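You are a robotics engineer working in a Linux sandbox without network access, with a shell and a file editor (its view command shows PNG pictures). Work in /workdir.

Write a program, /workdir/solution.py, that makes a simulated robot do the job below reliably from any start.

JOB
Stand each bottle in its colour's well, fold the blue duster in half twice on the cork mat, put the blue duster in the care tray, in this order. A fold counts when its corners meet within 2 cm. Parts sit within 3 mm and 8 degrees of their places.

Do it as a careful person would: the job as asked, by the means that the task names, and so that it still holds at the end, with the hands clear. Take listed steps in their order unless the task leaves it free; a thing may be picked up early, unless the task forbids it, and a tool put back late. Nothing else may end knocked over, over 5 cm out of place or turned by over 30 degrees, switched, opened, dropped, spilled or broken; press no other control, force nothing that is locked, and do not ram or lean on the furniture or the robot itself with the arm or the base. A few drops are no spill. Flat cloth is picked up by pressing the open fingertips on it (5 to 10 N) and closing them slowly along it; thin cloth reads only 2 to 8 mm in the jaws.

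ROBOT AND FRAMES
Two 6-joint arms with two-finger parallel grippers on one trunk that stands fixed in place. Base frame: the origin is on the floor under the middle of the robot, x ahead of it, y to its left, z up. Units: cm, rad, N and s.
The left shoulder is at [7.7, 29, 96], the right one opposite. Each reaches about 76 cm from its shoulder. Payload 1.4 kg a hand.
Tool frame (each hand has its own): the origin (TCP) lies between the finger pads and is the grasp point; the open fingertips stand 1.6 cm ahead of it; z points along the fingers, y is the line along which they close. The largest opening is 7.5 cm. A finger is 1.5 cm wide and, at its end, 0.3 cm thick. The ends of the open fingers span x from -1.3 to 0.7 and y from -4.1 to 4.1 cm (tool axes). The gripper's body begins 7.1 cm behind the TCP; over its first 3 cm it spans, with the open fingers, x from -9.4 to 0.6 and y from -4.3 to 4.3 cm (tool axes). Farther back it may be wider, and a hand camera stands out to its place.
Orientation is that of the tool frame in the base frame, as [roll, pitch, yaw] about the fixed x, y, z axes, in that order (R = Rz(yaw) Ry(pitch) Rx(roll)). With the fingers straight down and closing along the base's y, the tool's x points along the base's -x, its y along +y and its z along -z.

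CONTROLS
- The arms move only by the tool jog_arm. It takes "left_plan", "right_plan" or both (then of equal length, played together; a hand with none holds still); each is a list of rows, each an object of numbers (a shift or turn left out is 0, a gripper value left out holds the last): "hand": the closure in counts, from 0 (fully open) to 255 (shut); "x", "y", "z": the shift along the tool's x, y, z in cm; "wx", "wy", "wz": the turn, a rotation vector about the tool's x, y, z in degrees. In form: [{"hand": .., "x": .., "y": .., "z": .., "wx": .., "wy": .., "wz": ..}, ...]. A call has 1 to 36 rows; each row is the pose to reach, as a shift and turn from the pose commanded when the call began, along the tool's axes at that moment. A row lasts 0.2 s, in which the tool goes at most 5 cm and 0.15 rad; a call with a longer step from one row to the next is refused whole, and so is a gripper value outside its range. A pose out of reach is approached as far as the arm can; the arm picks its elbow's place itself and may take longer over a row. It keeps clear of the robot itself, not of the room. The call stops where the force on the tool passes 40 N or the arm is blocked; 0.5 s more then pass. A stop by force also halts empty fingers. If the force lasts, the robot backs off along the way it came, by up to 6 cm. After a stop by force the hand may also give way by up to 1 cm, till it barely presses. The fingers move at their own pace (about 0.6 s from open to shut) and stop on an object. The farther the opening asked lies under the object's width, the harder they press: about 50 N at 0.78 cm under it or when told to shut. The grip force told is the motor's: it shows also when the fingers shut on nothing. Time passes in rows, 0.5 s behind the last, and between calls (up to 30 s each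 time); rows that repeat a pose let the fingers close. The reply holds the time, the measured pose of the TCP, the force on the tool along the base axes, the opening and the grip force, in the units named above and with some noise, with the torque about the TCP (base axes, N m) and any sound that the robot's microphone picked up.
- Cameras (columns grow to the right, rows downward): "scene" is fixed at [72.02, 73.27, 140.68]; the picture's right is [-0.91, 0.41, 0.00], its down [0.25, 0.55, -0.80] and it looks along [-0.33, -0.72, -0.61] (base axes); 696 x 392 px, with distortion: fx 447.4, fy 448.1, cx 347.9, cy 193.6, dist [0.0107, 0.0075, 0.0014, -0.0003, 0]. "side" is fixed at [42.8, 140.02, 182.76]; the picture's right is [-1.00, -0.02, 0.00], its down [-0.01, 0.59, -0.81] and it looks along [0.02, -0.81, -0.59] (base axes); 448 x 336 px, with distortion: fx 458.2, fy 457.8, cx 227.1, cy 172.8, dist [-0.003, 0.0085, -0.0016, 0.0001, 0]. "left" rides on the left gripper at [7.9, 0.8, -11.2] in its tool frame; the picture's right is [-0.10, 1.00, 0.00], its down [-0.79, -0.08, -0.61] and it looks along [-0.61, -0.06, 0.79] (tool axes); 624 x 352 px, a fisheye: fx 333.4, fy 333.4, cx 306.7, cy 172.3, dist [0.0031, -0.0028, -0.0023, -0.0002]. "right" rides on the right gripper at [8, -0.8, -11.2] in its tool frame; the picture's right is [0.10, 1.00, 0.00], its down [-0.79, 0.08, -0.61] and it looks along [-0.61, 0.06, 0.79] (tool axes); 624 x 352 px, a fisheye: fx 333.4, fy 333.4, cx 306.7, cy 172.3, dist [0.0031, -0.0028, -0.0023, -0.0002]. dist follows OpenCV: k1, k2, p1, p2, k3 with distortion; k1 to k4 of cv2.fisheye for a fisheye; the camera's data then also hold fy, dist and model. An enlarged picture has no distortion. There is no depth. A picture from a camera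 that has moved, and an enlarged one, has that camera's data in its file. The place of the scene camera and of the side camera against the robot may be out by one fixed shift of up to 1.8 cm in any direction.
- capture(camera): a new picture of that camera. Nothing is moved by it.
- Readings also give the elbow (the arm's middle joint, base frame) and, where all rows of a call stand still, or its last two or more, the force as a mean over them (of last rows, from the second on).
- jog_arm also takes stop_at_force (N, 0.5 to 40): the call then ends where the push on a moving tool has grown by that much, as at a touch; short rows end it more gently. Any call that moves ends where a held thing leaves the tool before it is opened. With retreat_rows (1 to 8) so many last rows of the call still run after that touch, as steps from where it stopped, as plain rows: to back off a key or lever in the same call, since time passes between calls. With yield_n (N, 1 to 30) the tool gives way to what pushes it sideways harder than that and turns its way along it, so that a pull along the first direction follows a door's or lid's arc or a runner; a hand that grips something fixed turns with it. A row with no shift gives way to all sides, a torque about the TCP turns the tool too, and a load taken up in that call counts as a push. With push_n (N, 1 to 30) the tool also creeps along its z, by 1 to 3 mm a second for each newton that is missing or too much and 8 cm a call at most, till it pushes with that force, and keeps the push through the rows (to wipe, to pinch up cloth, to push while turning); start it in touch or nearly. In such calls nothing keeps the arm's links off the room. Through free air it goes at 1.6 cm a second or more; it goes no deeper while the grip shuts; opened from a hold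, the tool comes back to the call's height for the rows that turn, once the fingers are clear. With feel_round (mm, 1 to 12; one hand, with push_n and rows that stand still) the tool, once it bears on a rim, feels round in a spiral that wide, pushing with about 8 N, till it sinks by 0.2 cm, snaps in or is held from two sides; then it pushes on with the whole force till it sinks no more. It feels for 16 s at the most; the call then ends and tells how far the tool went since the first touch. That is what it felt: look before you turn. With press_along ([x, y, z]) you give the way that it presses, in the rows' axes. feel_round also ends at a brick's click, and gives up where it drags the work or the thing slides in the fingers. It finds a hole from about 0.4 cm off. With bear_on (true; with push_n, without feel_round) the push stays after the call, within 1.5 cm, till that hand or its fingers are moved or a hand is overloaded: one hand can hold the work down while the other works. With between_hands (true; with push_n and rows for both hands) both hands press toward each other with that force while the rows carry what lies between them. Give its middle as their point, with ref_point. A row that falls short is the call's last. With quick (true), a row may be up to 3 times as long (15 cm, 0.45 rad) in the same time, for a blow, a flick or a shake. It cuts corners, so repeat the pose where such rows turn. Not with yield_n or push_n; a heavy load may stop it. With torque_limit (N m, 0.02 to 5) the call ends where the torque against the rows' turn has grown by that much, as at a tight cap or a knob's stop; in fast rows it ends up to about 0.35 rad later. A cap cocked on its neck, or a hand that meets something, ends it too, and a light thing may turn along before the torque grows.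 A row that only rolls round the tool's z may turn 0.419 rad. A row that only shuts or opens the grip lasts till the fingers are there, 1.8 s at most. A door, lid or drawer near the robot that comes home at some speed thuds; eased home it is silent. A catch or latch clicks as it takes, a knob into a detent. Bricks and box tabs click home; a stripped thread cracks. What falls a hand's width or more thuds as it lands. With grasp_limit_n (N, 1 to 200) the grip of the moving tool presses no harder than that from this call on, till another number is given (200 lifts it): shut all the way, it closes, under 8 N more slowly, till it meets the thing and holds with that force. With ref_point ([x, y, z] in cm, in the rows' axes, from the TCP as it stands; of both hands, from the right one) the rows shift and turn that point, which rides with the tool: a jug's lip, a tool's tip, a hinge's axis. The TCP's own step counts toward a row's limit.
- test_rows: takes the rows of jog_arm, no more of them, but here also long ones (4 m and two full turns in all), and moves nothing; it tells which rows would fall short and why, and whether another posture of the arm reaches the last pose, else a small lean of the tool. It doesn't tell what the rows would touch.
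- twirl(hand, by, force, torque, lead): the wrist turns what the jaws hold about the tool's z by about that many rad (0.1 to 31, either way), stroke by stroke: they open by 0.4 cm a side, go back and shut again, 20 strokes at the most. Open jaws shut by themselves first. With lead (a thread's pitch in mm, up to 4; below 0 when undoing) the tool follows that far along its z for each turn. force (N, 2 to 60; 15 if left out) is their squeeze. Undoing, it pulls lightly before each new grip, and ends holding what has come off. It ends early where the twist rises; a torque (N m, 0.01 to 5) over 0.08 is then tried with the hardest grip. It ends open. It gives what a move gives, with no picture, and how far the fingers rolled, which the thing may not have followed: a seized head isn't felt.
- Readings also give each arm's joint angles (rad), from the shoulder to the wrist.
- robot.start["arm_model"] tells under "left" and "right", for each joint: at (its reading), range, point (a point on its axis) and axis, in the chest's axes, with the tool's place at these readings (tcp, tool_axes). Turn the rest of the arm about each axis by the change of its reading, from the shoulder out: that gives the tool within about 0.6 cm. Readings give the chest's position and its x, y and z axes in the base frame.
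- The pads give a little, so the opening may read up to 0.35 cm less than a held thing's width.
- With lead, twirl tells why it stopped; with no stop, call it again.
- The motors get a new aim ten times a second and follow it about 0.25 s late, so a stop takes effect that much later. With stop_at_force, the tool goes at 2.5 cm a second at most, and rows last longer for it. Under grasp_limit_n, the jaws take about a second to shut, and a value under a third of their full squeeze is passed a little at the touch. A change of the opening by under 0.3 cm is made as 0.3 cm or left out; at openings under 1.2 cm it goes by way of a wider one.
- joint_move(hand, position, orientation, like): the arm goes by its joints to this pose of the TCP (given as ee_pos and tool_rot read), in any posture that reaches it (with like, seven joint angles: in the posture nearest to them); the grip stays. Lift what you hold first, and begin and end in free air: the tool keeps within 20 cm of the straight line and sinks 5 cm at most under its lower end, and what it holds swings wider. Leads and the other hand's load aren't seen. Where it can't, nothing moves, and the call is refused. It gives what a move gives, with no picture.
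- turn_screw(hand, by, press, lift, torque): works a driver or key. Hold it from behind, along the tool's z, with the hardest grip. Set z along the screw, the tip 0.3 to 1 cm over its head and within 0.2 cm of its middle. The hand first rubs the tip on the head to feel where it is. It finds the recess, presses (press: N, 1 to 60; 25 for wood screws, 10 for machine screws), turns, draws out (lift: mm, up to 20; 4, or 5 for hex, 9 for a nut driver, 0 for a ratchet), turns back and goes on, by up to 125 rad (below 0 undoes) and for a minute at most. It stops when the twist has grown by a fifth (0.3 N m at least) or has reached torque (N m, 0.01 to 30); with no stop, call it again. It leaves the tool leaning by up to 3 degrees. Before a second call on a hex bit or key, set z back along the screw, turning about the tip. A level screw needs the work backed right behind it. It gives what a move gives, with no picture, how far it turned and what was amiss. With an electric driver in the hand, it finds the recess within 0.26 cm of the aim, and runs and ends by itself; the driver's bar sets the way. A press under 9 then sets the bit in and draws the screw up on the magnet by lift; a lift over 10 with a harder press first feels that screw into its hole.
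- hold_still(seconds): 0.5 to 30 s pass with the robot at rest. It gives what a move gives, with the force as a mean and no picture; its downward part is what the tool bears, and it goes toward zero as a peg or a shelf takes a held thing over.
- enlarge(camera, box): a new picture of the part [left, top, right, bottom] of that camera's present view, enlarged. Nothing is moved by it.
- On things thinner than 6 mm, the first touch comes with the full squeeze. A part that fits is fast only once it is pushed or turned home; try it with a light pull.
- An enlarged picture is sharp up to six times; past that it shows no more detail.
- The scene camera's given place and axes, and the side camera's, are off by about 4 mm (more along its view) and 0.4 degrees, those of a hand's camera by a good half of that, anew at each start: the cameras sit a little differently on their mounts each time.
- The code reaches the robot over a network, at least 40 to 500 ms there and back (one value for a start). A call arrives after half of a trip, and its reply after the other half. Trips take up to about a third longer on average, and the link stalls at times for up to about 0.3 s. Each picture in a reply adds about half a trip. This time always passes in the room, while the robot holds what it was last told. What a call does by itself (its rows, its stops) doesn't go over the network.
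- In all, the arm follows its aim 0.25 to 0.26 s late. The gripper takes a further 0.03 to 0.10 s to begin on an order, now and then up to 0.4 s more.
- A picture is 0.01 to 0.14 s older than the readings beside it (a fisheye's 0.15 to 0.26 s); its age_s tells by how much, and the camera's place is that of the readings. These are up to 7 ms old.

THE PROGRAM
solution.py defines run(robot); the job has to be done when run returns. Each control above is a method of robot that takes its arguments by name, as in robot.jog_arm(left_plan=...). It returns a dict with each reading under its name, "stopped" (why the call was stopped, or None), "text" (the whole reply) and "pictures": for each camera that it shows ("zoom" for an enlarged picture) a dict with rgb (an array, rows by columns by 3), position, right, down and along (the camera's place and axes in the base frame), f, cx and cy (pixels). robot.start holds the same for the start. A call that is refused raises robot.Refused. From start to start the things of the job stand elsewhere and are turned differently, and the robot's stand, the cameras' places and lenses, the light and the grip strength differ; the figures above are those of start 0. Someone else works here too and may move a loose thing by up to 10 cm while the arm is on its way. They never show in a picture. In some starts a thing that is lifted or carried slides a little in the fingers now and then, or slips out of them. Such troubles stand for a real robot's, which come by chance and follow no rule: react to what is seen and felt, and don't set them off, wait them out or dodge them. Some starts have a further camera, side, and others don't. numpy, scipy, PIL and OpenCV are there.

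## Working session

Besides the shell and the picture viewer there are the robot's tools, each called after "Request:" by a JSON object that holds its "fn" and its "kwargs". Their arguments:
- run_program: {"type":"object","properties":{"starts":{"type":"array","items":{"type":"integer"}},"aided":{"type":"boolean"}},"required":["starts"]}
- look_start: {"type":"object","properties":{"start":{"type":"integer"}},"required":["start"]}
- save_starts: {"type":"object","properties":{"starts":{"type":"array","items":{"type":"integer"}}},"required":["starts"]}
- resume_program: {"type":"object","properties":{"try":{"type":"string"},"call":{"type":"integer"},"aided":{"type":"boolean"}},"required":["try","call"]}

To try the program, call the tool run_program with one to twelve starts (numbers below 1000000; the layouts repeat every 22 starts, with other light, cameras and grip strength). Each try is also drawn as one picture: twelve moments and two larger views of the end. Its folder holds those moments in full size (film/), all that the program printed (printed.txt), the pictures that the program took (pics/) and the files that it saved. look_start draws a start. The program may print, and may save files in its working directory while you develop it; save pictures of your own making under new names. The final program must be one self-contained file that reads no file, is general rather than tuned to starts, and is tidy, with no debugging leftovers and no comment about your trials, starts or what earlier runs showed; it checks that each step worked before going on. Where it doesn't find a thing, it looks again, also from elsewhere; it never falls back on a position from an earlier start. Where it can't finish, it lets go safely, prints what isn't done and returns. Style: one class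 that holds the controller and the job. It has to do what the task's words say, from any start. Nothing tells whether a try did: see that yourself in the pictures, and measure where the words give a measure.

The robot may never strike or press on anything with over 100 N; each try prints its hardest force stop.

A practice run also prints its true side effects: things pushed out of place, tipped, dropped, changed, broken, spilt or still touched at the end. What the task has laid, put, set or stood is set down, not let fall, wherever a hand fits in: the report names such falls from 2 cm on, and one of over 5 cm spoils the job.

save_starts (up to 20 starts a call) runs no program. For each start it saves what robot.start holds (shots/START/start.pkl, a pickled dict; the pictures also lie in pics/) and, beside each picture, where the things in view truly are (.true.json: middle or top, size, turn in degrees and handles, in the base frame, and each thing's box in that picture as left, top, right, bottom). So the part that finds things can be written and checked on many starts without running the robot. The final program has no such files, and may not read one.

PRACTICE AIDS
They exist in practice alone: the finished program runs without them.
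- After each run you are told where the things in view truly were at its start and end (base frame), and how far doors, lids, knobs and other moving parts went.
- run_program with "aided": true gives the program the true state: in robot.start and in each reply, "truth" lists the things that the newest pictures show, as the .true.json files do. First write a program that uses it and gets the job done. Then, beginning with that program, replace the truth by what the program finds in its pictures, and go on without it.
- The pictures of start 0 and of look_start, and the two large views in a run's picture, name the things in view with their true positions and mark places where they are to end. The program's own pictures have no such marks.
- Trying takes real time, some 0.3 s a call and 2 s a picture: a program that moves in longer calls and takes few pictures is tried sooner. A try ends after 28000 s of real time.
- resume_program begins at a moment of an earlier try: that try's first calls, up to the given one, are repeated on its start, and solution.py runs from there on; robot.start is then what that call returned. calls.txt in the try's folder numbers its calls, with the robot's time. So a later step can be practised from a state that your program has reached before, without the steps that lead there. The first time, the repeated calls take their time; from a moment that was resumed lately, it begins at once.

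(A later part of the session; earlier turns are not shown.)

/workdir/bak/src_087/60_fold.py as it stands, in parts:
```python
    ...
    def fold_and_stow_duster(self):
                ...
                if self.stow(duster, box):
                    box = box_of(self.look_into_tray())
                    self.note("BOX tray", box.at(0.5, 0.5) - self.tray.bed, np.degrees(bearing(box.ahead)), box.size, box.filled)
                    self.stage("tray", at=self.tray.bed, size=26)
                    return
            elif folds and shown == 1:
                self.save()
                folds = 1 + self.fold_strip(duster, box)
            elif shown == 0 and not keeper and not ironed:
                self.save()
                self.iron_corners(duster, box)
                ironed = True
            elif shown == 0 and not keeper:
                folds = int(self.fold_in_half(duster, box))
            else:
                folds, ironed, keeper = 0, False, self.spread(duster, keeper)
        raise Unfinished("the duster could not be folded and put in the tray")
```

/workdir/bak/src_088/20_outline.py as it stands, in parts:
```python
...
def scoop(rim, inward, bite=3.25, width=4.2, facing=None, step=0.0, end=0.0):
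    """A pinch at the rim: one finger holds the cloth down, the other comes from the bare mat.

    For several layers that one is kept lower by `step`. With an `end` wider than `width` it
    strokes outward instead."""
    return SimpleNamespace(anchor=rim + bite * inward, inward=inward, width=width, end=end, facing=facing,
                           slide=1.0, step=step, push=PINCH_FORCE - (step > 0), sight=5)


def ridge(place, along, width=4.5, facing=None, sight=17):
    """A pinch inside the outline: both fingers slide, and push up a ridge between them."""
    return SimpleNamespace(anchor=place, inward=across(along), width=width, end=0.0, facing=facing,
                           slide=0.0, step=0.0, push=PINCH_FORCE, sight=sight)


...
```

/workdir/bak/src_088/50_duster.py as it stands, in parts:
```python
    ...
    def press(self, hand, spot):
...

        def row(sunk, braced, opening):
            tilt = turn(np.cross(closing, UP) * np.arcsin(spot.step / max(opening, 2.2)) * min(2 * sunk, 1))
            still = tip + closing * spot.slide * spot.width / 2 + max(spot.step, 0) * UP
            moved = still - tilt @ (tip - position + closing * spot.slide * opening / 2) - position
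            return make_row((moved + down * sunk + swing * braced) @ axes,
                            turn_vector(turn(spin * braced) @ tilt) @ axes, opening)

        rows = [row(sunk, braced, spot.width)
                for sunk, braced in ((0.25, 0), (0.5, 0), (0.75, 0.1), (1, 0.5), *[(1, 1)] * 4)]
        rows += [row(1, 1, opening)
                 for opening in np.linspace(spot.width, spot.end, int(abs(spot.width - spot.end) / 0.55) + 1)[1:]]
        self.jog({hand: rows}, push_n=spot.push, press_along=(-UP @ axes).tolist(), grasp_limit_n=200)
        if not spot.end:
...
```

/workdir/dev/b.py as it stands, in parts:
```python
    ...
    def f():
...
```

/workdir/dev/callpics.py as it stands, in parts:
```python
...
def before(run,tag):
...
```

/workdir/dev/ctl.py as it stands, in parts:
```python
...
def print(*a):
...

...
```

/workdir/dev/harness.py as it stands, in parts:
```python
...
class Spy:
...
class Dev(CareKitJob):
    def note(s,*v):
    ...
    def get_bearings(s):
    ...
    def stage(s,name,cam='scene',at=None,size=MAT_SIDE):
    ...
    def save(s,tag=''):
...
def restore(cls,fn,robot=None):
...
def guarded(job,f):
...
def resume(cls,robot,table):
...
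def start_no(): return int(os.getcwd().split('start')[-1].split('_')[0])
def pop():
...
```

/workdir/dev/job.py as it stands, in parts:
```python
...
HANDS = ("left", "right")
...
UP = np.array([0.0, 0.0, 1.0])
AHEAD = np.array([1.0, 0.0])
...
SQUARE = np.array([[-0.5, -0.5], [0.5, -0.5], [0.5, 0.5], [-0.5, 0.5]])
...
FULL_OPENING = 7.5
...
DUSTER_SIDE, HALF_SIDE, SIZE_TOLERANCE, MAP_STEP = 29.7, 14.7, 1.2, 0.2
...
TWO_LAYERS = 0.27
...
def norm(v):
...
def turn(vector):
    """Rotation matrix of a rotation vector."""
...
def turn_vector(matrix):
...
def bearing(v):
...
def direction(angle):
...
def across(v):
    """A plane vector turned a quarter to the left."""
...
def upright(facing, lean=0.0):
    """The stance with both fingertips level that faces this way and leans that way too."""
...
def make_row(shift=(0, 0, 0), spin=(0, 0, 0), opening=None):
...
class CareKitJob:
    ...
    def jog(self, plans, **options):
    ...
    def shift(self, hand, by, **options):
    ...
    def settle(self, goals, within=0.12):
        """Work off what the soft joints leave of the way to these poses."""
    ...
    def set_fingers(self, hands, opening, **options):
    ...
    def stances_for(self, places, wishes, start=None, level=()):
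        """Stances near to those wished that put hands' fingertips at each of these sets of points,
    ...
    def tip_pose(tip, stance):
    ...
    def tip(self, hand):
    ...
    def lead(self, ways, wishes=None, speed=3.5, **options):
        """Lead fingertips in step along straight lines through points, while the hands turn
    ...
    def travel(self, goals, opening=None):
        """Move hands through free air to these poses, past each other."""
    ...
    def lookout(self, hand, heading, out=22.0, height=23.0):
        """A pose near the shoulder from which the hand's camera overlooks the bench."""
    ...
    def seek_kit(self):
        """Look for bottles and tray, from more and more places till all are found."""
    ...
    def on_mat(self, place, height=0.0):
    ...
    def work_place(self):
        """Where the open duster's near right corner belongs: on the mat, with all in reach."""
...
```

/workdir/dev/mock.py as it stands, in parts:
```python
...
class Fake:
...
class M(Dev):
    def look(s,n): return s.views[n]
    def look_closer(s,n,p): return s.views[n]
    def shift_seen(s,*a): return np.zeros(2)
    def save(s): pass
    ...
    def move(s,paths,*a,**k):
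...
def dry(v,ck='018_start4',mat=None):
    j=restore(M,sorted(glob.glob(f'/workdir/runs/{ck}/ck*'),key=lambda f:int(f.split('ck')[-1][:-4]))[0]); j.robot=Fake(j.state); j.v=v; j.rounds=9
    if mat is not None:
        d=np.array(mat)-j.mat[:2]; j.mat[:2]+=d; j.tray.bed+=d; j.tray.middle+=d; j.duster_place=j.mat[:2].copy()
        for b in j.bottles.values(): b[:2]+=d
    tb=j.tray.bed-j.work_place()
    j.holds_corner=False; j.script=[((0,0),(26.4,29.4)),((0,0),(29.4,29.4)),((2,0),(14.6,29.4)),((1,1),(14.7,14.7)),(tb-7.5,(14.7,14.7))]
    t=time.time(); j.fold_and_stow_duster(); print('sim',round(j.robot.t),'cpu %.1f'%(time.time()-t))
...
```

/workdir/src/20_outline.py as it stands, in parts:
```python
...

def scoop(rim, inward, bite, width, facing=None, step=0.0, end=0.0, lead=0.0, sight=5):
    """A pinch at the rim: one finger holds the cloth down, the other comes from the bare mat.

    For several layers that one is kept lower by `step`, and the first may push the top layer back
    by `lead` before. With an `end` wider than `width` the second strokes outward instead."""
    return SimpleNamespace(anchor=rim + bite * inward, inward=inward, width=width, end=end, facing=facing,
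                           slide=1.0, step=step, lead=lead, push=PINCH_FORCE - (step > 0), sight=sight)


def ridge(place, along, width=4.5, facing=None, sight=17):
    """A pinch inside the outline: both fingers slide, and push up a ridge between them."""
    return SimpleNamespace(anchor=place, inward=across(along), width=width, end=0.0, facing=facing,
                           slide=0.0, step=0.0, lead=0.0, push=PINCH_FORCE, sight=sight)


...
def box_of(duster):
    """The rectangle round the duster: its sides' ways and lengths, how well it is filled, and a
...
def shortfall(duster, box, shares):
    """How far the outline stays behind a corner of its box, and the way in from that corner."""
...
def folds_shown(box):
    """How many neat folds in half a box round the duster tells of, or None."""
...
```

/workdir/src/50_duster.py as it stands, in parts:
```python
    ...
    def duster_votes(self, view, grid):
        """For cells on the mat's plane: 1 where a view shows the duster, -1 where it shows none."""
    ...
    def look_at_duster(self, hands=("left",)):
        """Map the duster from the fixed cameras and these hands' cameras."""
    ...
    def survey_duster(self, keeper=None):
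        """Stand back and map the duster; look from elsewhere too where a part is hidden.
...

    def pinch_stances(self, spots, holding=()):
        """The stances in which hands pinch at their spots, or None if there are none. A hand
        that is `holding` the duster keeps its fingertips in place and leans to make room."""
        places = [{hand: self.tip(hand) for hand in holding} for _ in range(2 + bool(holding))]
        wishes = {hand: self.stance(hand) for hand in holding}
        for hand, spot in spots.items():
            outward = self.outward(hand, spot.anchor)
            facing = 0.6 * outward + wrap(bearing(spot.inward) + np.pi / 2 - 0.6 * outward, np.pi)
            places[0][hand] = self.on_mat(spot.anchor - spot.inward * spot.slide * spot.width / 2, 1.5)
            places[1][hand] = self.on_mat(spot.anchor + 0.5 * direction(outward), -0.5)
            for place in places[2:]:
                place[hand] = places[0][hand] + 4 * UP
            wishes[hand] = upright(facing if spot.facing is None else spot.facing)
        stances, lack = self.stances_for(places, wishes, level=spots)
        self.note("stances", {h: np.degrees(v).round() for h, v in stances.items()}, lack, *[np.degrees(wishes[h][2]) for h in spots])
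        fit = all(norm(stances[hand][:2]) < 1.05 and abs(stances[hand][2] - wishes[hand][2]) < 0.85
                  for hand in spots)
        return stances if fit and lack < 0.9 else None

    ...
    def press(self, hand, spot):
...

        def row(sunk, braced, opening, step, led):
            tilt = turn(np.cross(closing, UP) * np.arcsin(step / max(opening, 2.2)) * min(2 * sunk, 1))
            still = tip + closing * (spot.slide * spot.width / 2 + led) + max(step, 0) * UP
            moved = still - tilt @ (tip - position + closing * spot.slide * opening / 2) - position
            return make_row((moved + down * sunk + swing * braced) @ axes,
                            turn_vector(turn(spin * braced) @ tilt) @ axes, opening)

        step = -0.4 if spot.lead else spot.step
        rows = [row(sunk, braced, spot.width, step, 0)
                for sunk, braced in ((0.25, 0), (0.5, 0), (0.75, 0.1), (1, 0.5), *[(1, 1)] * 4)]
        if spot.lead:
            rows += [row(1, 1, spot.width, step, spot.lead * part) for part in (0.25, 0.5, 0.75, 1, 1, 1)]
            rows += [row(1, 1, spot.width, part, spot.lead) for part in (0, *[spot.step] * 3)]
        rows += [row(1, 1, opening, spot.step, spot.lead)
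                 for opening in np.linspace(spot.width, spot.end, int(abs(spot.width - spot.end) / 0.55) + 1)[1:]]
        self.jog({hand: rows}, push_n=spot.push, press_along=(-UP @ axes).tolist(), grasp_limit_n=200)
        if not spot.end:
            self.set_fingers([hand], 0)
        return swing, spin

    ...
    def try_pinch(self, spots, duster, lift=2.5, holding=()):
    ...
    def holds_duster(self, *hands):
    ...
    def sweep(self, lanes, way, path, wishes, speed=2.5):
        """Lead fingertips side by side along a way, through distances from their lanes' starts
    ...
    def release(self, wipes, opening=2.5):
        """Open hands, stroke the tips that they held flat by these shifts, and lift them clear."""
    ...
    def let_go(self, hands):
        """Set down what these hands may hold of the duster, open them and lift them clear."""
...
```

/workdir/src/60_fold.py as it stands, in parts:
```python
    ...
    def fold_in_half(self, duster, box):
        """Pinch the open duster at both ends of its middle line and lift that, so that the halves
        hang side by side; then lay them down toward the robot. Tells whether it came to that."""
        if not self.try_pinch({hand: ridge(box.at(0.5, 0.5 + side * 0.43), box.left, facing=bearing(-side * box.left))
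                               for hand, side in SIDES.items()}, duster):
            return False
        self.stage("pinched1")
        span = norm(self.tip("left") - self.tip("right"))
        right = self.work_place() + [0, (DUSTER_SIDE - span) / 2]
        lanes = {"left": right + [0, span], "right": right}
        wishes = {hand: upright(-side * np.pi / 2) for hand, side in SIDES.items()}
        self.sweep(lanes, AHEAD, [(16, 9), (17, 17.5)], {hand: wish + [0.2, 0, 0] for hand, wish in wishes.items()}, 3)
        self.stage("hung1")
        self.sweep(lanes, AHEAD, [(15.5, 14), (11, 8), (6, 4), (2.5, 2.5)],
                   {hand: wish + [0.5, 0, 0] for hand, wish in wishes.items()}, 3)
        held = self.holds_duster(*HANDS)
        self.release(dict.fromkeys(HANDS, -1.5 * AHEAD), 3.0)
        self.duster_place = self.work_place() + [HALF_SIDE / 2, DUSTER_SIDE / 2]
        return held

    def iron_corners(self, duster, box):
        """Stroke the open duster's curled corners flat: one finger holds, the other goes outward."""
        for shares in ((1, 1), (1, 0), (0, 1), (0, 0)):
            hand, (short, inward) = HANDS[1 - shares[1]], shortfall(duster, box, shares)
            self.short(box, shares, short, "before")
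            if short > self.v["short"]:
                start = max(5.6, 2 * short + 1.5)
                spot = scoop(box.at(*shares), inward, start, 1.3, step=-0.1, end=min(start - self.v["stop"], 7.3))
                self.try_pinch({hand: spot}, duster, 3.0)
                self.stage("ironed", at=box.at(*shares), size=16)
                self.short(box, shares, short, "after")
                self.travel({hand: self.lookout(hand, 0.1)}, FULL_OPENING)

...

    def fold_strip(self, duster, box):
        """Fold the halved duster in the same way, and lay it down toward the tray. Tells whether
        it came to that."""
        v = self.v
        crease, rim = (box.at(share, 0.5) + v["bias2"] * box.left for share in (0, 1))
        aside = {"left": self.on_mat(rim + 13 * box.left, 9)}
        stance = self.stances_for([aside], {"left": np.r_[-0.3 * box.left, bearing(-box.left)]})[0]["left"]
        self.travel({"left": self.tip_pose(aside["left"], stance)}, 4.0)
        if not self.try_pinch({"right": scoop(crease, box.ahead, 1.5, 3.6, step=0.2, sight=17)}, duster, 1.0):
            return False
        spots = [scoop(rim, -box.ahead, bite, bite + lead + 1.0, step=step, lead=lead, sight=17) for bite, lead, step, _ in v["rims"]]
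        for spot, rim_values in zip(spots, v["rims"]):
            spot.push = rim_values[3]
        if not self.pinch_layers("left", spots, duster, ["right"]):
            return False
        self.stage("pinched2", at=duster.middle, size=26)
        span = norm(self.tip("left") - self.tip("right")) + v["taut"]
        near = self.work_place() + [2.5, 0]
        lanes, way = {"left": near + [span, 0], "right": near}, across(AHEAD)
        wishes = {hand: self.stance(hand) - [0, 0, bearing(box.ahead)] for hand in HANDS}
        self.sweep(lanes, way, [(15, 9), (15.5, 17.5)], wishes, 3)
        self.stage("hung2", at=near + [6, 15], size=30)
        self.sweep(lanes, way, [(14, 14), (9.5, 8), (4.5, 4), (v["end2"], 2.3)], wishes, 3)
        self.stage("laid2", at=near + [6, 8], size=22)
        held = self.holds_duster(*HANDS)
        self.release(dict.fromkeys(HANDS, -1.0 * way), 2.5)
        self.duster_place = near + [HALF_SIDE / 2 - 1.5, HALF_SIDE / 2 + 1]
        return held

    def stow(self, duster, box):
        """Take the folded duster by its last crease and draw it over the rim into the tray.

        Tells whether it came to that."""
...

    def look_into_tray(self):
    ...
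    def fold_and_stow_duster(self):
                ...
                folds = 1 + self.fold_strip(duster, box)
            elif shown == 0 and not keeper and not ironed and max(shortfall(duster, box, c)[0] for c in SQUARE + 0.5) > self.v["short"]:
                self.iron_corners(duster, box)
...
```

```bash
cd /workdir/dev && cat > st2.py <<'E'
from mock import *
for mat in [(58,22.5),(58,7.5),(53,17.5),(48,7.5),(43,22.5),(43,12.5)]:
    j=restore(M,sorted(glob.glob('/workdir/runs/053_start11/ck*'),key=lambda f:int(f.split('ck')[-1][:-4]))[0]); j.robot=Fake(j.state)
    d=np.array(mat)-j.mat[:2]; j.mat[:2]+=d; j.tray.bed+=d; j.tray.middle+=d
    for b in j.bottles.values(): b[:2]+=d
    print('MAT',mat)
    for ang in (0,-.4,.4,.8,1.57):
        c=j.work_place()+[2+7,14.7]; u=direction(ang)
        R,L=c-5.5*u,c+5.5*u
        fl=ang if ang<1 else -np.pi/2
        for lv in (['right'],['left','right']):
            st,lack=j.stances_for([{'left':j.on_mat(L,2),'right':j.on_mat(R,1.0)},{'left':j.on_mat(L,2),'right':j.on_mat(R,5)}],{'left':upright(fl),'right':upright(ang)},level=lv)
            print('  ',ang,len(lv),{h:np.degrees(v).round().tolist() for h,v in st.items()},round(lack,2))
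E
python3 st2.py
```

```text
MAT (58, 22.5)
   0 1 {'left': [16.0, -15.0, 4.0], 'right': [36.0, 8.0, 12.0]} 0.19
   0 2 {'left': [18.0, -4.0, -11.0], 'right': [43.0, -1.0, -2.0]} 0.15
   -0.4 1 {'left': [15.0, -11.0, -22.0], 'right': [52.0, -3.0, -4.0]} 0.02
   -0.4 2 {'left': [18.0, -7.0, -23.0], 'right': [52.0, -3.0, -4.0]} 0.03
   0.4 1 {'left': [-4.0, -14.0, 26.0], 'right': [31.0, 16.0, 27.0]} 0.04
   0.4 2 {'left': [1.0, 0.0, 22.0], 'right': [39.0, 19.0, 26.0]} 0.05
   0.8 1 {'left': [-8.0, -8.0, 46.0], 'right': [21.0, 22.0, 46.0]} 0.05
   0.8 2 {'left': [-9.0, -9.0, 46.0], 'right': [21.0, 22.0, 46.0]} 0.03
   1.57 1 {'left': [3.0, -12.0, -72.0], 'right': [-0.0, 37.0, 90.0]} 0.04
   1.57 2 {'left': [-0.0, -3.0, -91.0], 'right': [1.0, 50.0, 89.0]} 0.07
MAT (58, 7.5)
   0 1 {'left': [-0.0, -39.0, -9.0], 'right': [15.0, -1.0, -3.0]} 0.1
   0 2 {'left': [18.0, -0.0, -1.0], 'right': [47.0, 4.0, 5.0]} 0.1
   -0.4 1 {'left': [20.0, -19.0, -22.0], 'right': [46.0, -15.0, -18.0]} 0.07
   -0.4 2 {'left': [23.0, -11.0, -26.0], 'right': [49.0, -13.0, -15.0]} 0.04
   0.4 1 {'left': [3.0, -33.0, 10.0], 'right': [19.0, 9.0, 26.0]} 0.07
   0.4 2 {'left': [15.0, 10.0, 35.0], 'right': [39.0, 13.0, 19.0]} 0.09
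   0.8 1 {'left': [4.0, -22.0, 39.0], 'right': [-1.0, -1.0, 43.0]} 0.04
   0.8 2 {'left': [2.0, 1.0, 50.0], 'right': [32.0, 32.0, 45.0]} 0.06
   1.57 1 {'left': [-10.0, -13.0, -69.0], 'right': [-3.0, 28.0, 97.0]} 0.83
   1.57 2 {'left': [-2.0, -43.0, -93.0], 'right': [1.0, 22.0, 87.0]} 0.03
MAT (53, 17.5)
   0 1 {'left': [-2.0, -38.0, -12.0], 'right': [14.0, -0.0, -1.0]} 0.03
   0 2 {'left': [18.0, -4.0, -12.0], 'right': [41.0, 3.0, 4.0]} 0.09
   -0.4 1 {'left': [15.0, -20.0, -22.0], 'right': [42.0, -9.0, -13.0]} 0.05
   -0.4 2 {'left': [19.0, -9.0, -24.0], 'right': [48.0, -15.0, -17.0]} 0.06
   0.4 1 {'left': [-11.0, -9.0, 29.0], 'right': [24.0, 11.0, 25.0]} 0.03
   0.4 2 {'left': [-7.0, -3.0, 23.0], 'right': [32.0, 14.0, 23.0]} 0.04
   0.8 1 {'left': [-13.0, 1.0, 58.0], 'right': [9.0, 9.0, 43.0]} 0.22
   0.8 2 {'left': [-9.0, -9.0, 46.0], 'right': [21.0, 22.0, 46.0]} 0.03
   1.57 1 {'left': [5.0, -17.0, -105.0], 'right': [-1.0, 34.0, 91.0]} 0.04
   1.57 2 {'left': [2.0, -9.0, -75.0], 'right': [4.0, 39.0, 84.0]} 0.06
MAT (48, 7.5)
   0 1 {'left': [-9.0, -36.0, -16.0], 'right': [8.0, -0.0, -3.0]} 0.04
   0 2 {'left': [18.0, -4.0, -12.0], 'right': [41.0, 3.0, 4.0]} 0.11
   -0.4 1 {'left': [10.0, -21.0, -17.0], 'right': [40.0, -9.0, -13.0]} 0.13
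   -0.4 2 {'left': [18.0, -11.0, -31.0], 'right': [44.0, -11.0, -14.0]} 0.06
   0.4 1 {'left': [-8.0, -17.0, 29.0], 'right': [26.0, 12.0, 24.0]} 0.04
   0.4 2 {'left': [1.0, 0.0, 22.0], 'right': [39.0, 20.0, 27.0]} 0.1
   0.8 1 {'left': [4.0, -23.0, 40.0], 'right': [-1.0, -1.0, 43.0]} 0.03
   0.8 2 {'left': [-9.0, -9.0, 46.0], 'right': [21.0, 22.0, 46.0]} 0.03
   1.57 1 {'left': [27.0, -43.0, -108.0], 'right': [0.0, 2.0, 82.0]} 0.51
   1.57 2 {'left': [4.0, -13.0, -71.0], 'right': [-0.0, 36.0, 91.0]} 0.15
MAT (43, 22.5)
   0 1 {'left': [12.0, -14.0, -4.0], 'right': [33.0, 4.0, 7.0]} 0.38
   0 2 {'left': [17.0, -4.0, -13.0], 'right': [41.0, 1.0, 1.0]} 0.12
   -0.4 1 {'left': [15.0, -12.0, -26.0], 'right': [44.0, -3.0, -5.0]} 0.03
   -0.4 2 {'left': [16.0, -7.0, -23.0], 'right': [47.0, -5.0, -6.0]} 0.11
   0.4 1 {'left': [-6.0, -8.0, 29.0], 'right': [30.0, 14.0, 26.0]} 0.04
   0.4 2 {'left': [-4.0, -2.0, 23.0], 'right': [35.0, 16.0, 24.0]} 0.04
   0.8 1 {'left': [-12.0, -8.0, 48.0], 'right': [20.0, 20.0, 46.0]} 0.04
   0.8 2 {'left': [-8.0, -9.0, 46.0], 'right': [21.0, 22.0, 46.0]} 0.03
   1.57 1 {'left': [5.0, -17.0, -105.0], 'right': [-1.0, 34.0, 91.0]} 0.04
   1.57 2 {'left': [1.0, -6.0, -79.0], 'right': [5.0, 41.0, 83.0]} 0.06
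MAT (43, 12.5)
   0 1 {'left': [-5.0, -37.0, -14.0], 'right': [11.0, -0.0, -3.0]} 0.04
   0 2 {'left': [18.0, -4.0, -12.0], 'right': [42.0, 3.0, 3.0]} 0.08
   -0.4 1 {'left': [13.0, -18.0, -25.0], 'right': [39.0, -8.0, -12.0]} 0.04
   -0.4 2 {'left': [19.0, -11.0, -29.0], 'right': [45.0, -11.0, -14.0]} 0.05
   0.4 1 {'left': [-9.0, -11.0, 27.0], 'right': [27.0, 12.0, 24.0]} 0.03
   0.4 2 {'left': [-5.0, -2.0, 21.0], 'right': [33.0, 16.0, 27.0]} 0.05
   0.8 1 {'left': [5.0, -25.0, 43.0], 'right': [-1.0, -1.0, 43.0]} 0.03
   0.8 2 {'left': [-8.0, -8.0, 46.0], 'right': [22.0, 22.0, 46.0]} 0.04
   1.57 1 {'left': [5.0, -17.0, -104.0], 'right': [-1.0, 34.0, 91.0]} 0.04
   1.57 2 {'left': [3.0, -11.0, -73.0], 'right': [2.0, 37.0, 87.0]} 0.13
```

```bash
cd /workdir && grep -n "CHECKPOINT" runs/089_start13[378]/log.txt runs/089_start14[02]/log.txt | head -40 | awk -F: '{printf "%s %s; ", substr($1,10,8), $3}'; echo; grep -B14 -A6 "CURL FL c1 after" runs/089_start135/log.txt | cut -c1-230; ls dev/*.py | tr '\n' ' '; cat dev/r.py 2>/dev/null | head -20
```

```text
start133 CHECKPOINT 77 ; start133 CHECKPOINT 100 ; start133 CHECKPOINT 141 ; start133 CHECKPOINT 170 ; start133 CHECKPOINT 197 ; start133 CHECKPOINT 226 ; start137 CHECKPOINT 128 ; start137 CHECKPOINT 153 ; start137 CHECKPOINT 210 ; start137 CHECKPOINT 260 ; start138 CHECKPOINT 89 ; start138 CHECKPOINT 110 ; start138 CHECKPOINT 137 ; start138 CHECKPOINT 173 ; start138 CHECKPOINT 209 ; start138 CHECKPOINT 236 ; start138 CHECKPOINT 282 ; start140 CHECKPOINT 119 ; start140 CHECKPOINT 158 ; start140 CHECKPOINT 201 ; start142 CHECKPOINT 87 ; start142 CHECKPOINT 117 ; start142 CHECKPOINT 144 ; start142 CHECKPOINT 171 ; start142 CHECKPOINT 207 ; start142 CHECKPOINT 243 ; 
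  #91 t151.8 jog_arm n=10  l [58.07, 23.77, 83.01] F[-3.3, 0.4, -0.1] w1.34
  #92 capture left
seen left [0.4 0. ] 0.13 0.34 0.00
  #93 t154.4 jog_arm n=5  l [58.52, 23.74, 78.09] F[-1.1, -0.6, -0.1] w1.34
  #94 t155.3 jog_arm n=2  l [58.56, 23.96, 77.0] F[-0.6, 0.2, 0.2] w1.34
tip off left [0.1  0.04 1.03] [ 0.16 -0.15 -0.78]
  #95 t159.1 jog_arm n=17 {'push_n': 7, 'grasp_limit_n': 200} l [60.13, 25.04, 76.01] F[-1.3, 0.0, 8.4] w5.99 SHORT left (row 16: the arm can't take that pose from this posture; short by 0.0 cm and 0.0 rad)
pressed left [2.53 1.57 0.04]
  #96 t159.9 jog_arm n=3  l [60.12, 25.04, 76.06] F[-0.1, -1.3, 1.1] w5.96 SHORT left (row 1: the arm can't take that pose from this posture; short by 0.9 cm and 0.0 rad)
lifted 5.96 [2.51 1.57 0.09]
PINCH False left w5.96
  #97 enlarge scene
STAGE ironed 97 [12.1  7.5  0.1] [-21.5 -46.   21.1]
EXP ironed ((-15.90, 9.30, 0.10), (13.40, 8.70, 0.60), (13.80, -19.20, 1.10), (-14.60, -18.90, 0.80)) d [27.9 28.2 28.4 29.3 39.3 41.2] 3D [28.2 41.2]
CURL FL c1 after seen 0.98 true [0.2 1.2] z 0.60 diag 39.32
  #98 t163.4 jog_arm n=14  l [27.02, 31.72, 96.22] F[0.9, 1.5, 0.6] w7.48
CURL FR c2 before seen 0.73 true [0.  0.2] z 1.10 diag 41.16
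CURL NL c0 before seen 0.26 true [-0.3  0.3] z 0.10 diag 41.16
CURL NR c3 before seen 1.29 true [0.8 0.7] z 0.80 diag 39.17
stances {right: [  0.   0. -44.]} 0.00 -44.46
  #99 t166.8 jog_arm n=14  r [36.24, 1.29, 83.23] F[0.9, -0.5, 0.5] w1.32
dev/armchk.py dev/armfit.py dev/armfit2.py dev/armfit3.py dev/b.py dev/callpics.py dev/chk.py dev/cp.py dev/crop.py dev/ctl.py dev/curls.py dev/dg.py dev/drift.py dev/e1.py dev/e2.py dev/e3.py dev/e4.py dev/e5.py dev/edges.py dev/elbow.py dev/ex.py dev/exp.py dev/fc.py dev/feet.py dev/geo2.py dev/grips.py dev/harness.py dev/job.py dev/kin.py dev/kit.py dev/maps.py dev/miss.py dev/mock.py dev/multi.py dev/pics.py dev/ps.py dev/replay.py dev/shorts.py dev/st2.py dev/stows.py dev/sum.py dev/t.py dev/tools.py dev/top.py dev/tops.py dev/tray.py dev/why.py 
```

```bash
cd /workdir && mkdir -p bak/src_089 && cp src/*.py dev/b.py bak/src_089/ && python3 - <<'E'
import re
p='src/20_outline.py'; s=open(p).read()
s=s.replace("step=0.0, end=0.0, lead=0.0, sight=5):","step=0.0, end=0.0, sight=5):")
s=s.replace('''    For several layers that one is kept lower by `step`, and the first may push the top layer back
    by `lead` before. With an `end` wider than `width` the second strokes outward instead."""''','''    For several layers that one is kept lower by `step`. With an `end` wider than `width` it
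    strokes outward instead."""''')
s=s.replace("step=step, lead=lead, push","step=step, push").replace("step=0.0, lead=0.0, push","step=0.0, push")
open(p,'w').write(s)
p='src/50_duster.py'; s=open(p).read()
a=s.index("        def row(sunk, braced, opening, step, led):"); b=s.index("        self.jog({hand: rows}, push_n=spot.push")
s=s[:a]+'''        def row(sunk, braced, opening):
            tilt = turn(np.cross(closing, UP) * np.arcsin(spot.step / max(opening, 2.2)) * min(2 * sunk, 1))
            still = tip + closing * spot.slide * spot.width / 2 + max(spot.step, 0) * UP
            moved = still - tilt @ (tip - position + closing * spot.slide * opening / 2) - position
            return make_row((moved + down * sunk + swing * braced) @ axes,
                            turn_vector(turn(spin * braced) @ tilt) @ axes, opening)

        rows = [row(sunk, braced, spot.width)
                for sunk, braced in ((0.25, 0), (0.5, 0), (0.75, 0.1), (1, 0.5), *[(1, 1)] * 4)]
        rows += [row(1, 1, opening)
                 for opening in np.linspace(spot.width, spot.end, int(abs(spot.width - spot.end) / 0.55) + 1)[1:]]
'''+s[b:]
s=s.replace('''            places[0][hand] = self.on_mat(spot.anchor - spot.inward * spot.slide * spot.width / 2, 1.5)
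            places[1][hand] = self.on_mat(spot.anchor + 0.5 * direction(outward), -0.5)
''','''            widest = spot.anchor - spot.inward * spot.slide * max(spot.width, spot.end) / 2
            places[0][hand] = self.on_mat(widest + (spot.end > 0) * direction(outward), 3.0 if spot.end else 1.5)
            places[1][hand] = self.on_mat(spot.anchor + 0.5 * direction(outward), -0.5)
''')
s=s.replace('''    def pinch_stances(self, spots''','''    def rim_seen(self, hand, starts, way):
        """How far from some points on the duster a hand's camera sees its rim along a way."""
        steps = np.arange(0, 12, 0.1)
        votes = self.duster_votes(self.look(hand), starts[:, None] + steps[:, None] * way)
        return steps[np.cumsum(votes - 0.01, 1).argmax(1)]

    def pinch_stances(self, spots''')
open(p,'w').write(s)
p='src/60_fold.py'; s=open(p).read()
s=s.replace("ridge(box.at(0.5, 0.5 + side * 0.43), box.left","ridge(box.at(0.5 + self.v['bias1'], 0.5 + side * 0.43), box.left")
s=s.replace("""            if short > self.v["short"]:
""","""            if short > self.v["short"] or shares[0] == 0:
""")
s=s.replace("""            elif shown == 0 and not keeper and not ironed and max(shortfall(duster, box, c)[0] for c in SQUARE + 0.5) > self.v["short"]:""","""            elif shown == 0 and not keeper and not ironed:""")
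a=s.index("    def fold_strip"); b=s.index("    def stow")
s=s[:a]+'''    def nip(self, hand, place, height, stance):
        """Straddle a standing ridge from above and shut the fingers on it."""
        poses = [self.tip_pose(self.on_mat(place, level), stance) for level in (4, height + 1, height)]
        self.move({hand: poses[:2]}, 2.0)
        self.settle({hand: poses[2]}, 0.2)
        self.jog({hand: [make_row(opening=opening) for opening in (4, 3, 2, 1, 0)]})
        self.set_fingers([hand], 0)
        self.note("PINCH nip", hand, self.opening(hand), self.tip(hand) - self.mat)
        return self.opening(hand) > TWO_LAYERS

    def raise_ridge(self, duster, box):
        """Take the halved duster at both ends of a ridge across its middle. Returns the hands'
        stances, or None.

        Only at the first crease does a pinch take both layers. The ridge that it leaves is pinched
        again, farther and farther along, as far as the free edges."""
        v, facing, start = self.v, bearing(box.ahead), box.at(0, 0.5) + self.v["bias2"] * box.left
        if not self.try_pinch({"left": ridge(start + 0.4 * box.ahead, box.ahead, v["width2"], facing)}, duster, 1.5):
            return None
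        start += box.left * ((self.tip("left")[:2] - start) @ box.left)
        self.stage("ridge2", at=duster.middle, size=32)
        for distance, height in v["walk"]:
            place = start + distance * box.ahead
            stance = self.stances_for([{"left": self.on_mat(place, height)}], {"left": upright(facing)},
                                      {"left": self.stance("left")}, ["left"])[0]["left"]
            self.set_fingers(["left"], 5.0)
            self.shift("left", 1.5 * UP)
            self.nip("left", place, height, stance)
            self.shift("left", v["lift2"] * UP)
        rims = self.rim_seen("left", place + np.outer([-7, 7], box.left), box.ahead)
        ends = self.rim_seen("left", place[None] + 5 * box.left, box.left), self.rim_seen("left", place[None] - 5 * box.left, -box.left)
        self.note("RIMS", rims + distance, box.size[0], *ends)
        self.stage("walked2", at=duster.middle, size=32)
        rim = place + np.clip(rims.mean(), box.size[0] - distance - 3, box.size[0] - distance + 1) * box.ahead
        places = {"left": rim - v["insets"][0] * box.ahead, "right": rim - (box.size[0] - v["insets"][1]) * box.ahead}
        above = {"left": self.on_mat(places["left"], 1.5), "right": self.on_mat(places["right"] - 3 * box.ahead, 5)}
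        stances, lack = self.stances_for([{hand: self.on_mat(places[hand], 1.5) for hand in HANDS}, above],
                                         dict.fromkeys(HANDS, upright(facing)), level=HANDS)
        self.note("stances", {h: np.degrees(v).round() for h, v in stances.items()}, lack)
        self.set_fingers(["left"], 5.0)
        self.shift("left", 1.0 * UP)
        if not self.nip("left", places["left"], v["heights"][0], stances["left"]):
            return None
        self.travel({"right": self.tip_pose(above["right"], stances["right"])}, 5.0)
        return stances if self.nip("right", places["right"], v["heights"][1], stances["right"]) else None

    def fold_strip(self, duster, box):
        """Fold the halved duster in the same way, and lay it down toward the tray. Tells whether
        it came to that."""
        v = self.v
        if not (stances := self.raise_ridge(duster, box)):
            return False
        self.stage("pinched2", at=duster.middle, size=26)
        span = norm((self.tip("left") - self.tip("right"))[:2]) + v["taut"]
        near = np.maximum(self.work_place() + [3, 1.5], [0, -3])
        lanes, way = {"left": near + [span, 0], "right": near}, across(AHEAD)
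        self.lead({hand: [self.tip(hand) + 7 * UP] for hand in HANDS}, stances, 3)
        self.sweep(lanes, way, [(14, 17.5)], stances, 3)
        self.stage("hung2", at=near + [6, 15], size=30)
        self.sweep(lanes, way, [(12.5, 14), (8, 8), (3, 4), (0, v["end2"])],
                   {hand: stance + [0, v["roll2"], 0] for hand, stance in stances.items()}, 3)
        self.stage("laid2", at=near + [6, 8], size=22)
        held = self.holds_duster(*HANDS)
        self.release(dict.fromkeys(HANDS, -v["wipe2"] * way), 3.0)
        self.duster_place = near + [HALF_SIDE / 2 - 2, HALF_SIDE / 2]
        self.travel({"right": self.lookout("right", 0.1)}, FULL_OPENING)
        return held

'''+s[b:]
open(p,'w').write(s)
E
cat > dev/b.py <<'E'
import sys; sys.path.insert(0,'/workdir/dev')
from harness import *
BASE=dict(bite0=2.6,bite=2.2,short=.7,stop=-1.,lean0=.6,wipe0=1.5,bias1=.015,bias2=-.3,taut=0.,end2=2.6,width2=7.,walk=[(5,1.2),(9,1.5)],lift2=1.,insets=(1.7,1.7),heights=(1.5,1.3),roll2=.3,wipe2=1.5,
  part3=.55,bites3=[1.5,2.2,1.5],end3=6.,wipe3=1.5,until=400)
ORDER=[132,133,134,135,136,137,138,139,140,141,142,153]
def variant(st):
    v=dict(BASE); i=ORDER.index(st)
    return v
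def run(robot):
    j=Dev(Spy(robot)); st=start_no(); j.rounds=18; j.v=variant(st); j.note('VARIANT',{k:x for k,x in j.v.items() if x!=BASE[k]})
    def f():
        j.get_bearings()
        j.seek_kit()
        j.fold_and_stow_duster()
    guarded(j,f)
E
cat > dev/r.py <<'E'
import sys; sys.path.insert(0,'/workdir/dev')
from harness import *
from b import BASE
TABLE={133:'089_start133/ck100.pkl',137:'089_start137/ck153.pkl',138:'089_start138/ck110.pkl',142:'089_start142/ck117.pkl'}
def run(robot):
    j=resume(Dev,robot,TABLE); j.v=dict(BASE,**pop()); j.note('VARIANT',{k:x for k,x in j.v.items() if x!=BASE[k]},time.strftime('%T'))
    def f():
        d=j.look_at_duster(['left']); ok=j.fold_strip(d,box_of(d)); j.let_go(HANDS)
        d=j.survey_duster(); box=box_of(d); j.note('BOX',2,None,folds_shown(box),box.at(0,0)-j.mat[:2],np.degrees(bearing(box.ahead)),box.size,box.filled)
        j.stage('survey2',at=d.middle,size=24)
        if ok and j.v.get('stow',1):
            j.save(); j.stow(d,box); j.look_into_tray(); j.stage('tray',at=j.tray.bed,size=26)
    guarded(j,f)
E
sh dev/build.sh; cd dev; sed -i 's/    def shift_seen(s,\*a): return np.zeros(2)/    def shift_seen(s,*a): return np.zeros(2)\n    def rim_seen(s,*a): return np.array([4.,4.])/; s/((0,0),(29.4,29.4)),((2,0)/((0,0),(29.4,29.4)),((0,0),(29.4,29.4)),((2,0)/' mock.py; python3 mock.py "[(58,22.5),(58,7.5),(43,12.5),(53,17.5)]" "dict(short=-1)" | cut -c1-170
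```

```text
MAT (58, 22.5)
       stances {right: [  0.   0. -45.]} 0.00 -45.00
       stances {right: [ -0.  -0. -45.], left: [ 0.  0. 45.]} 0.00 44.77
   laid0 41 [-18.1   8.5   2.6] [-18.1 -18.3   2.6] [34. -0. 45.] [ 34.  -0. -45.]
       stances {left: [ 28. -24. -41.]} 0.01 -45.00
   ironed 58 [7.9 8.1 4.3] [-30.3 -50.3  21.1] [ 29. -24. -41.] [0. 0. 6.]
       stances {right: [44. 28. 32.]} 1.46 45.00
   ironed 61 [-30.3   9.7  21.1] [-30.3 -50.3  21.1] [0. 0. 6.] [0. 0. 6.]
       stances {left: [ 0.  0. 45.]} 0.00 45.00
   ironed 74 [-17.9   8.1   4.3] [-30.3 -50.3  21.1] [-1.  1. 45.] [0. 0. 6.]
       stances {right: [  0.   0. -45.]} 0.00 -45.00
   ironed 88 [-30.3   9.7  21.1] [-18.  -18.    4.3] [0. 0. 6.] [ -1.  -1. -45.]
       stances {left: [  0.   0. -90.], right: [ 3. 33. 85.]} 0.01 -90.00 90.00
   hung1 113 [-2.6  7.7 17.5] [ -2.6 -17.5  17.5] [ 11.  -0. -90.] [29. 14. 93.]
       stances {left: [0. 0. 0.]} 0.00 0.00
   ridge2 134 [-17.3  -5.3   2.7] [-30.3 -50.3  21.1] [ 0. -0.  0.] [0. 0. 6.]
   walked2 152 [-8.7 -5.3  2.5] [-30.3 -50.3  21.1] [-0. -0.  0.] [0. 0. 6.]
       stances {left: [ 22.  -4. -11.], right: [35.  1.  1.]} 0.10
     tight: margin 0.32 gap -0.7 ['fold_and_stow_duster', 'fold_strip', 'raise_ridge', 'travel']
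     tight: margin 0.22 gap 1.2 ['fold_and_stow_duster', 'fold_strip', 'raise_ridge', 'nip']
   hung2 173 [-5.4 -4.3 17.5] [-16.6  -4.3  17.5] [ 28.  -7. -10.] [57. -3. -1.]
   laid2 176 [ -5.4 -18.3   2.6] [-16.6 -18.3   2.6] [ 22.  10. -10.] [37. 19.  1.]
     tight: margin 0.25 gap 1.6 ['dry', 'fold_and_stow_duster', 'fold_strip', 'travel']
       stances {right: [16.  0.  0.]} 0.00 0.00
   in3 202 [-28.5  -3.1  27.4] [ -7.7 -49.5   2.4] [  9.  -4. -24.] [-1. 29.  2.]
sim 207 cpu 4.4
MAT (58, 7.5)
       stances {right: [  0.   0. -45.]} 0.00 -45.00
       stances {right: [ -0.  -0. -45.], left: [ 0.  0. 45.]} 0.00 44.77
   laid0 40 [-18.1   8.5   2.6] [-18.1 -18.3   2.6] [34. -0. 45.] [ 34.   0. -45.]
       stances {left: [ 28. -26. -42.]} 0.01 -45.00
   ironed 58 [8.  8.1 4.3] [-30.3 -35.3  21.1] [ 29. -25. -43.] [0. 0. 6.]
       stances {right: [29. 27. 42.]} 0.01 45.00
   ironed 73 [-30.3  24.7  21.1] [  8.1 -18.1   4.3] [0. 0. 6.] [30. 26. 43.]
       stances {left: [ 0.  0. 45.]} 0.00 45.00
   ironed 87 [-17.9   8.1   4.3] [-30.3 -35.3  21.1] [-1.  1. 45.] [0. 0. 6.]
       stances {right: [  0.   0. -45.]} 0.00 -45.00
   ironed 100 [-30.3  24.7  21.1] [-18.  -18.    4.3] [0. 0. 6.] [ -1.  -1. -45.]
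       stances {left: [ -0.   0. -90.], right: [ 0.  5. 90.]} 0.00 -90.00 90.00
   hung1 125 [-2.6  7.7 17.5] [ -2.6 -17.5  17.5] [ 15.  -0. -80.] [16.  3. 84.]
       stances {left: [0. 0. 0.]} 0.00 0.00
   ridge2 147 [-17.3  -5.3   2.7] [-30.3 -35.3  21.1] [ 0. -0.  0.] [0. 0. 6.]
   walked2 164 [-8.7 -5.3  2.5] [-30.3 -35.3  21.1] [10.  0.  0.] [0. 0. 6.]
       stances {left: [ 17.  -3. -11.], right: [38.  3.  4.]} 0.09
     tight: margin 0.95 gap 1.8 ['fold_and_stow_duster', 'fold_strip', 'raise_ridge', 'nip']
   hung2 185 [-5.4  3.5 17.5] [-16.6   3.5  17.5] [ 25. -10.  -9.] [54.  2.  4.]
   laid2 188 [ -5.4 -10.5   2.6] [-16.6 -10.5   2.6] [29.  2. -9.] [42. 19.  5.]
     tight: margin 0.25 gap 1.6 ['dry', 'fold_and_stow_duster', 'fold_strip', 'travel']
       stances {right: [0. 0. 0.]} 0.00 0.00
   in3 215 [-27.3   6.9  27.4] [ -7.7 -49.5   2.4] [  9.  -5. -32.] [ 5. 26.  3.]
sim 219 cpu 4.7
MAT (43, 12.5)
       stances {right: [  0.   0. -45.]} 0.00 -45.00
       stances {right: [ -0.  -0. -45.], left: [ 0.  0. 45.]} 0.00 44.77
   laid0 41 [-7.5  8.6  2.6] [ -7.5 -18.4   2.6] [34. -0. 45.] [ 34.   0. -45.]
       stances {left: [ 18. -18. -44.]} 0.01 -45.00
   ironed 58 [18.7  8.   4.3] [-15.3 -40.3  21.1] [ 19. -17. -44.] [0. 0. 6.]
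       stances {right: [24. 22. 43.]} 0.00 45.00
   ironed 73 [-15.3  19.7  21.1] [ 18.7 -18.1   4.3] [0. 0. 6.] [24. 22. 43.]
       stances {left: [ 0.  0. 45.]} 0.00 45.00
   ironed 87 [-7.3  8.1  4.3] [-15.3 -40.3  21.1] [-1.  1. 45.] [0. 0. 6.]
       stances {right: [  0.   0. -45.]} 0.00 -45.00
   ironed 101 [-15.3  19.7  21.1] [ -7.3 -18.    4.3] [0. 0. 6.] [ -1.  -1. -45.]
       stances {left: [  0.  -0. -90.], right: [ 0.  0. 90.]} 0.00 -90.00 90.00
   hung1 125 [ 8.   7.7 17.5] [  8.  -17.5  17.5] [ 10.  -0. -90.] [15.  2. 82.]
       stances {left: [0. 0. 0.]} 0.00 0.00
   ridge2 147 [-6.7 -5.3  2.7] [-15.3 -40.3  21.1] [ 0. -0.  0.] [0. 0. 6.]
   walked2 165 [ 2.  -5.3  2.5] [-15.3 -40.3  21.1] [-0.  0.  0.] [0. 0. 6.]
       stances {left: [20.  4. 11.], right: [ 29.  -6. -13.]} 0.32
     tight: margin 0.19 gap -0.7 ['fold_and_stow_duster', 'fold_strip', 'raise_ridge', 'travel']
     tight: margin 0.56 gap 1.1 ['fold_and_stow_duster', 'fold_strip', 'raise_ridge', 'nip']
   hung2 186 [ 5.2 -1.5 17.5] [-6.  -1.5 17.5] [22. -6. 15.] [ 46. -11. -16.]
   laid2 189 [  5.2 -15.5   2.6] [ -6.  -15.5   2.6] [25. 12. 14.] [ 38.   9. -13.]
     tight: margin 0.25 gap -0.1 ['dry', 'fold_and_stow_duster', 'fold_strip', 'travel']
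       stances {right: [0. 0. 0.]} 0.00 0.00
   in3 217 [-16.1   2.7  27.4] [ -7.7 -49.5   2.4] [  8.  -6. -35.] [-1. 29.  2.]
sim 221 cpu 4.5
MAT (53, 17.5)
       stances {right: [  0.   0. -45.]} 0.00 -45.00
       stances {right: [ -0.  -0. -45.], left: [ 0.  0. 45.]} 0.00 44.77
   laid0 40 [-17.5   8.6   2.6] [-17.5 -18.4   2.6] [34. -0. 45.] [ 34.   0. -45.]
       stances {left: [ 18. -17. -44.]} 0.01 -45.00
   ironed 57 [8.7 8.  4.3] [-25.3 -45.3  21.1] [ 18. -16. -44.] [0. 0. 6.]
       stances {right: [27. 26. 44.]} 0.02 45.00
   ironed 72 [-25.3  14.7  21.1] [  8.7 -18.1   4.3] [0. 0. 6.] [28. 25. 44.]
       stances {left: [ 0.  0. 45.]} 0.00 45.00
   ironed 86 [-17.3   8.1   4.3] [-25.3 -45.3  21.1] [-1.  1. 45.] [0. 0. 6.]
       stances {right: [  0.   0. -45.]} 0.00 -45.00
   ironed 100 [-25.3  14.7  21.1] [-17.3 -18.    4.3] [0. 0. 6.] [ -1.  -1. -45.]
       stances {left: [  0.   0. -90.], right: [ 0. 10. 90.]} 0.00 -90.00 90.00
   hung1 124 [-2.   7.7 17.5] [ -2.  -17.5  17.5] [ 11.  -0. -90.] [19.  5. 91.]
       stances {left: [0. 0. 0.]} 0.00 0.00
   ridge2 146 [-16.7  -5.3   2.7] [-25.3 -45.3  21.1] [ 0. -0.  0.] [0. 0. 6.]
   walked2 164 [-8.  -5.3  2.5] [-25.3 -45.3  21.1] [-0. -0.  0.] [0. 0. 6.]
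       stances {left: [ 10.  -2. -11.], right: [29.  9. 16.]} 0.65
     tight: margin 0.19 gap 2.0 ['fold_and_stow_duster', 'fold_strip', 'raise_ridge', 'travel']
     tight: margin 0.56 gap 1.7 ['fold_strip', 'raise_ridge', 'nip', 'settle']
   hung2 184 [-4.8 -4.3 17.5] [-16.   -4.3  17.5] [16. -7. -8.] [39. 14. 16.]
   laid2 188 [ -4.8 -18.3   2.6] [-16.  -18.3   2.6] [ 19.   7. -10.] [32. 26. 17.]
     tight: margin 0.25 gap 0.9 ['dry', 'fold_and_stow_duster', 'fold_strip', 'travel']
       stances {right: [0. 0. 0.]} 0.00 0.00
   in3 213 [-26.5  -0.7  27.4] [ -7.7 -49.5   2.4] [  9.  -6. -33.] [-1. 29.  2.]
sim 217 cpu 4.3
```

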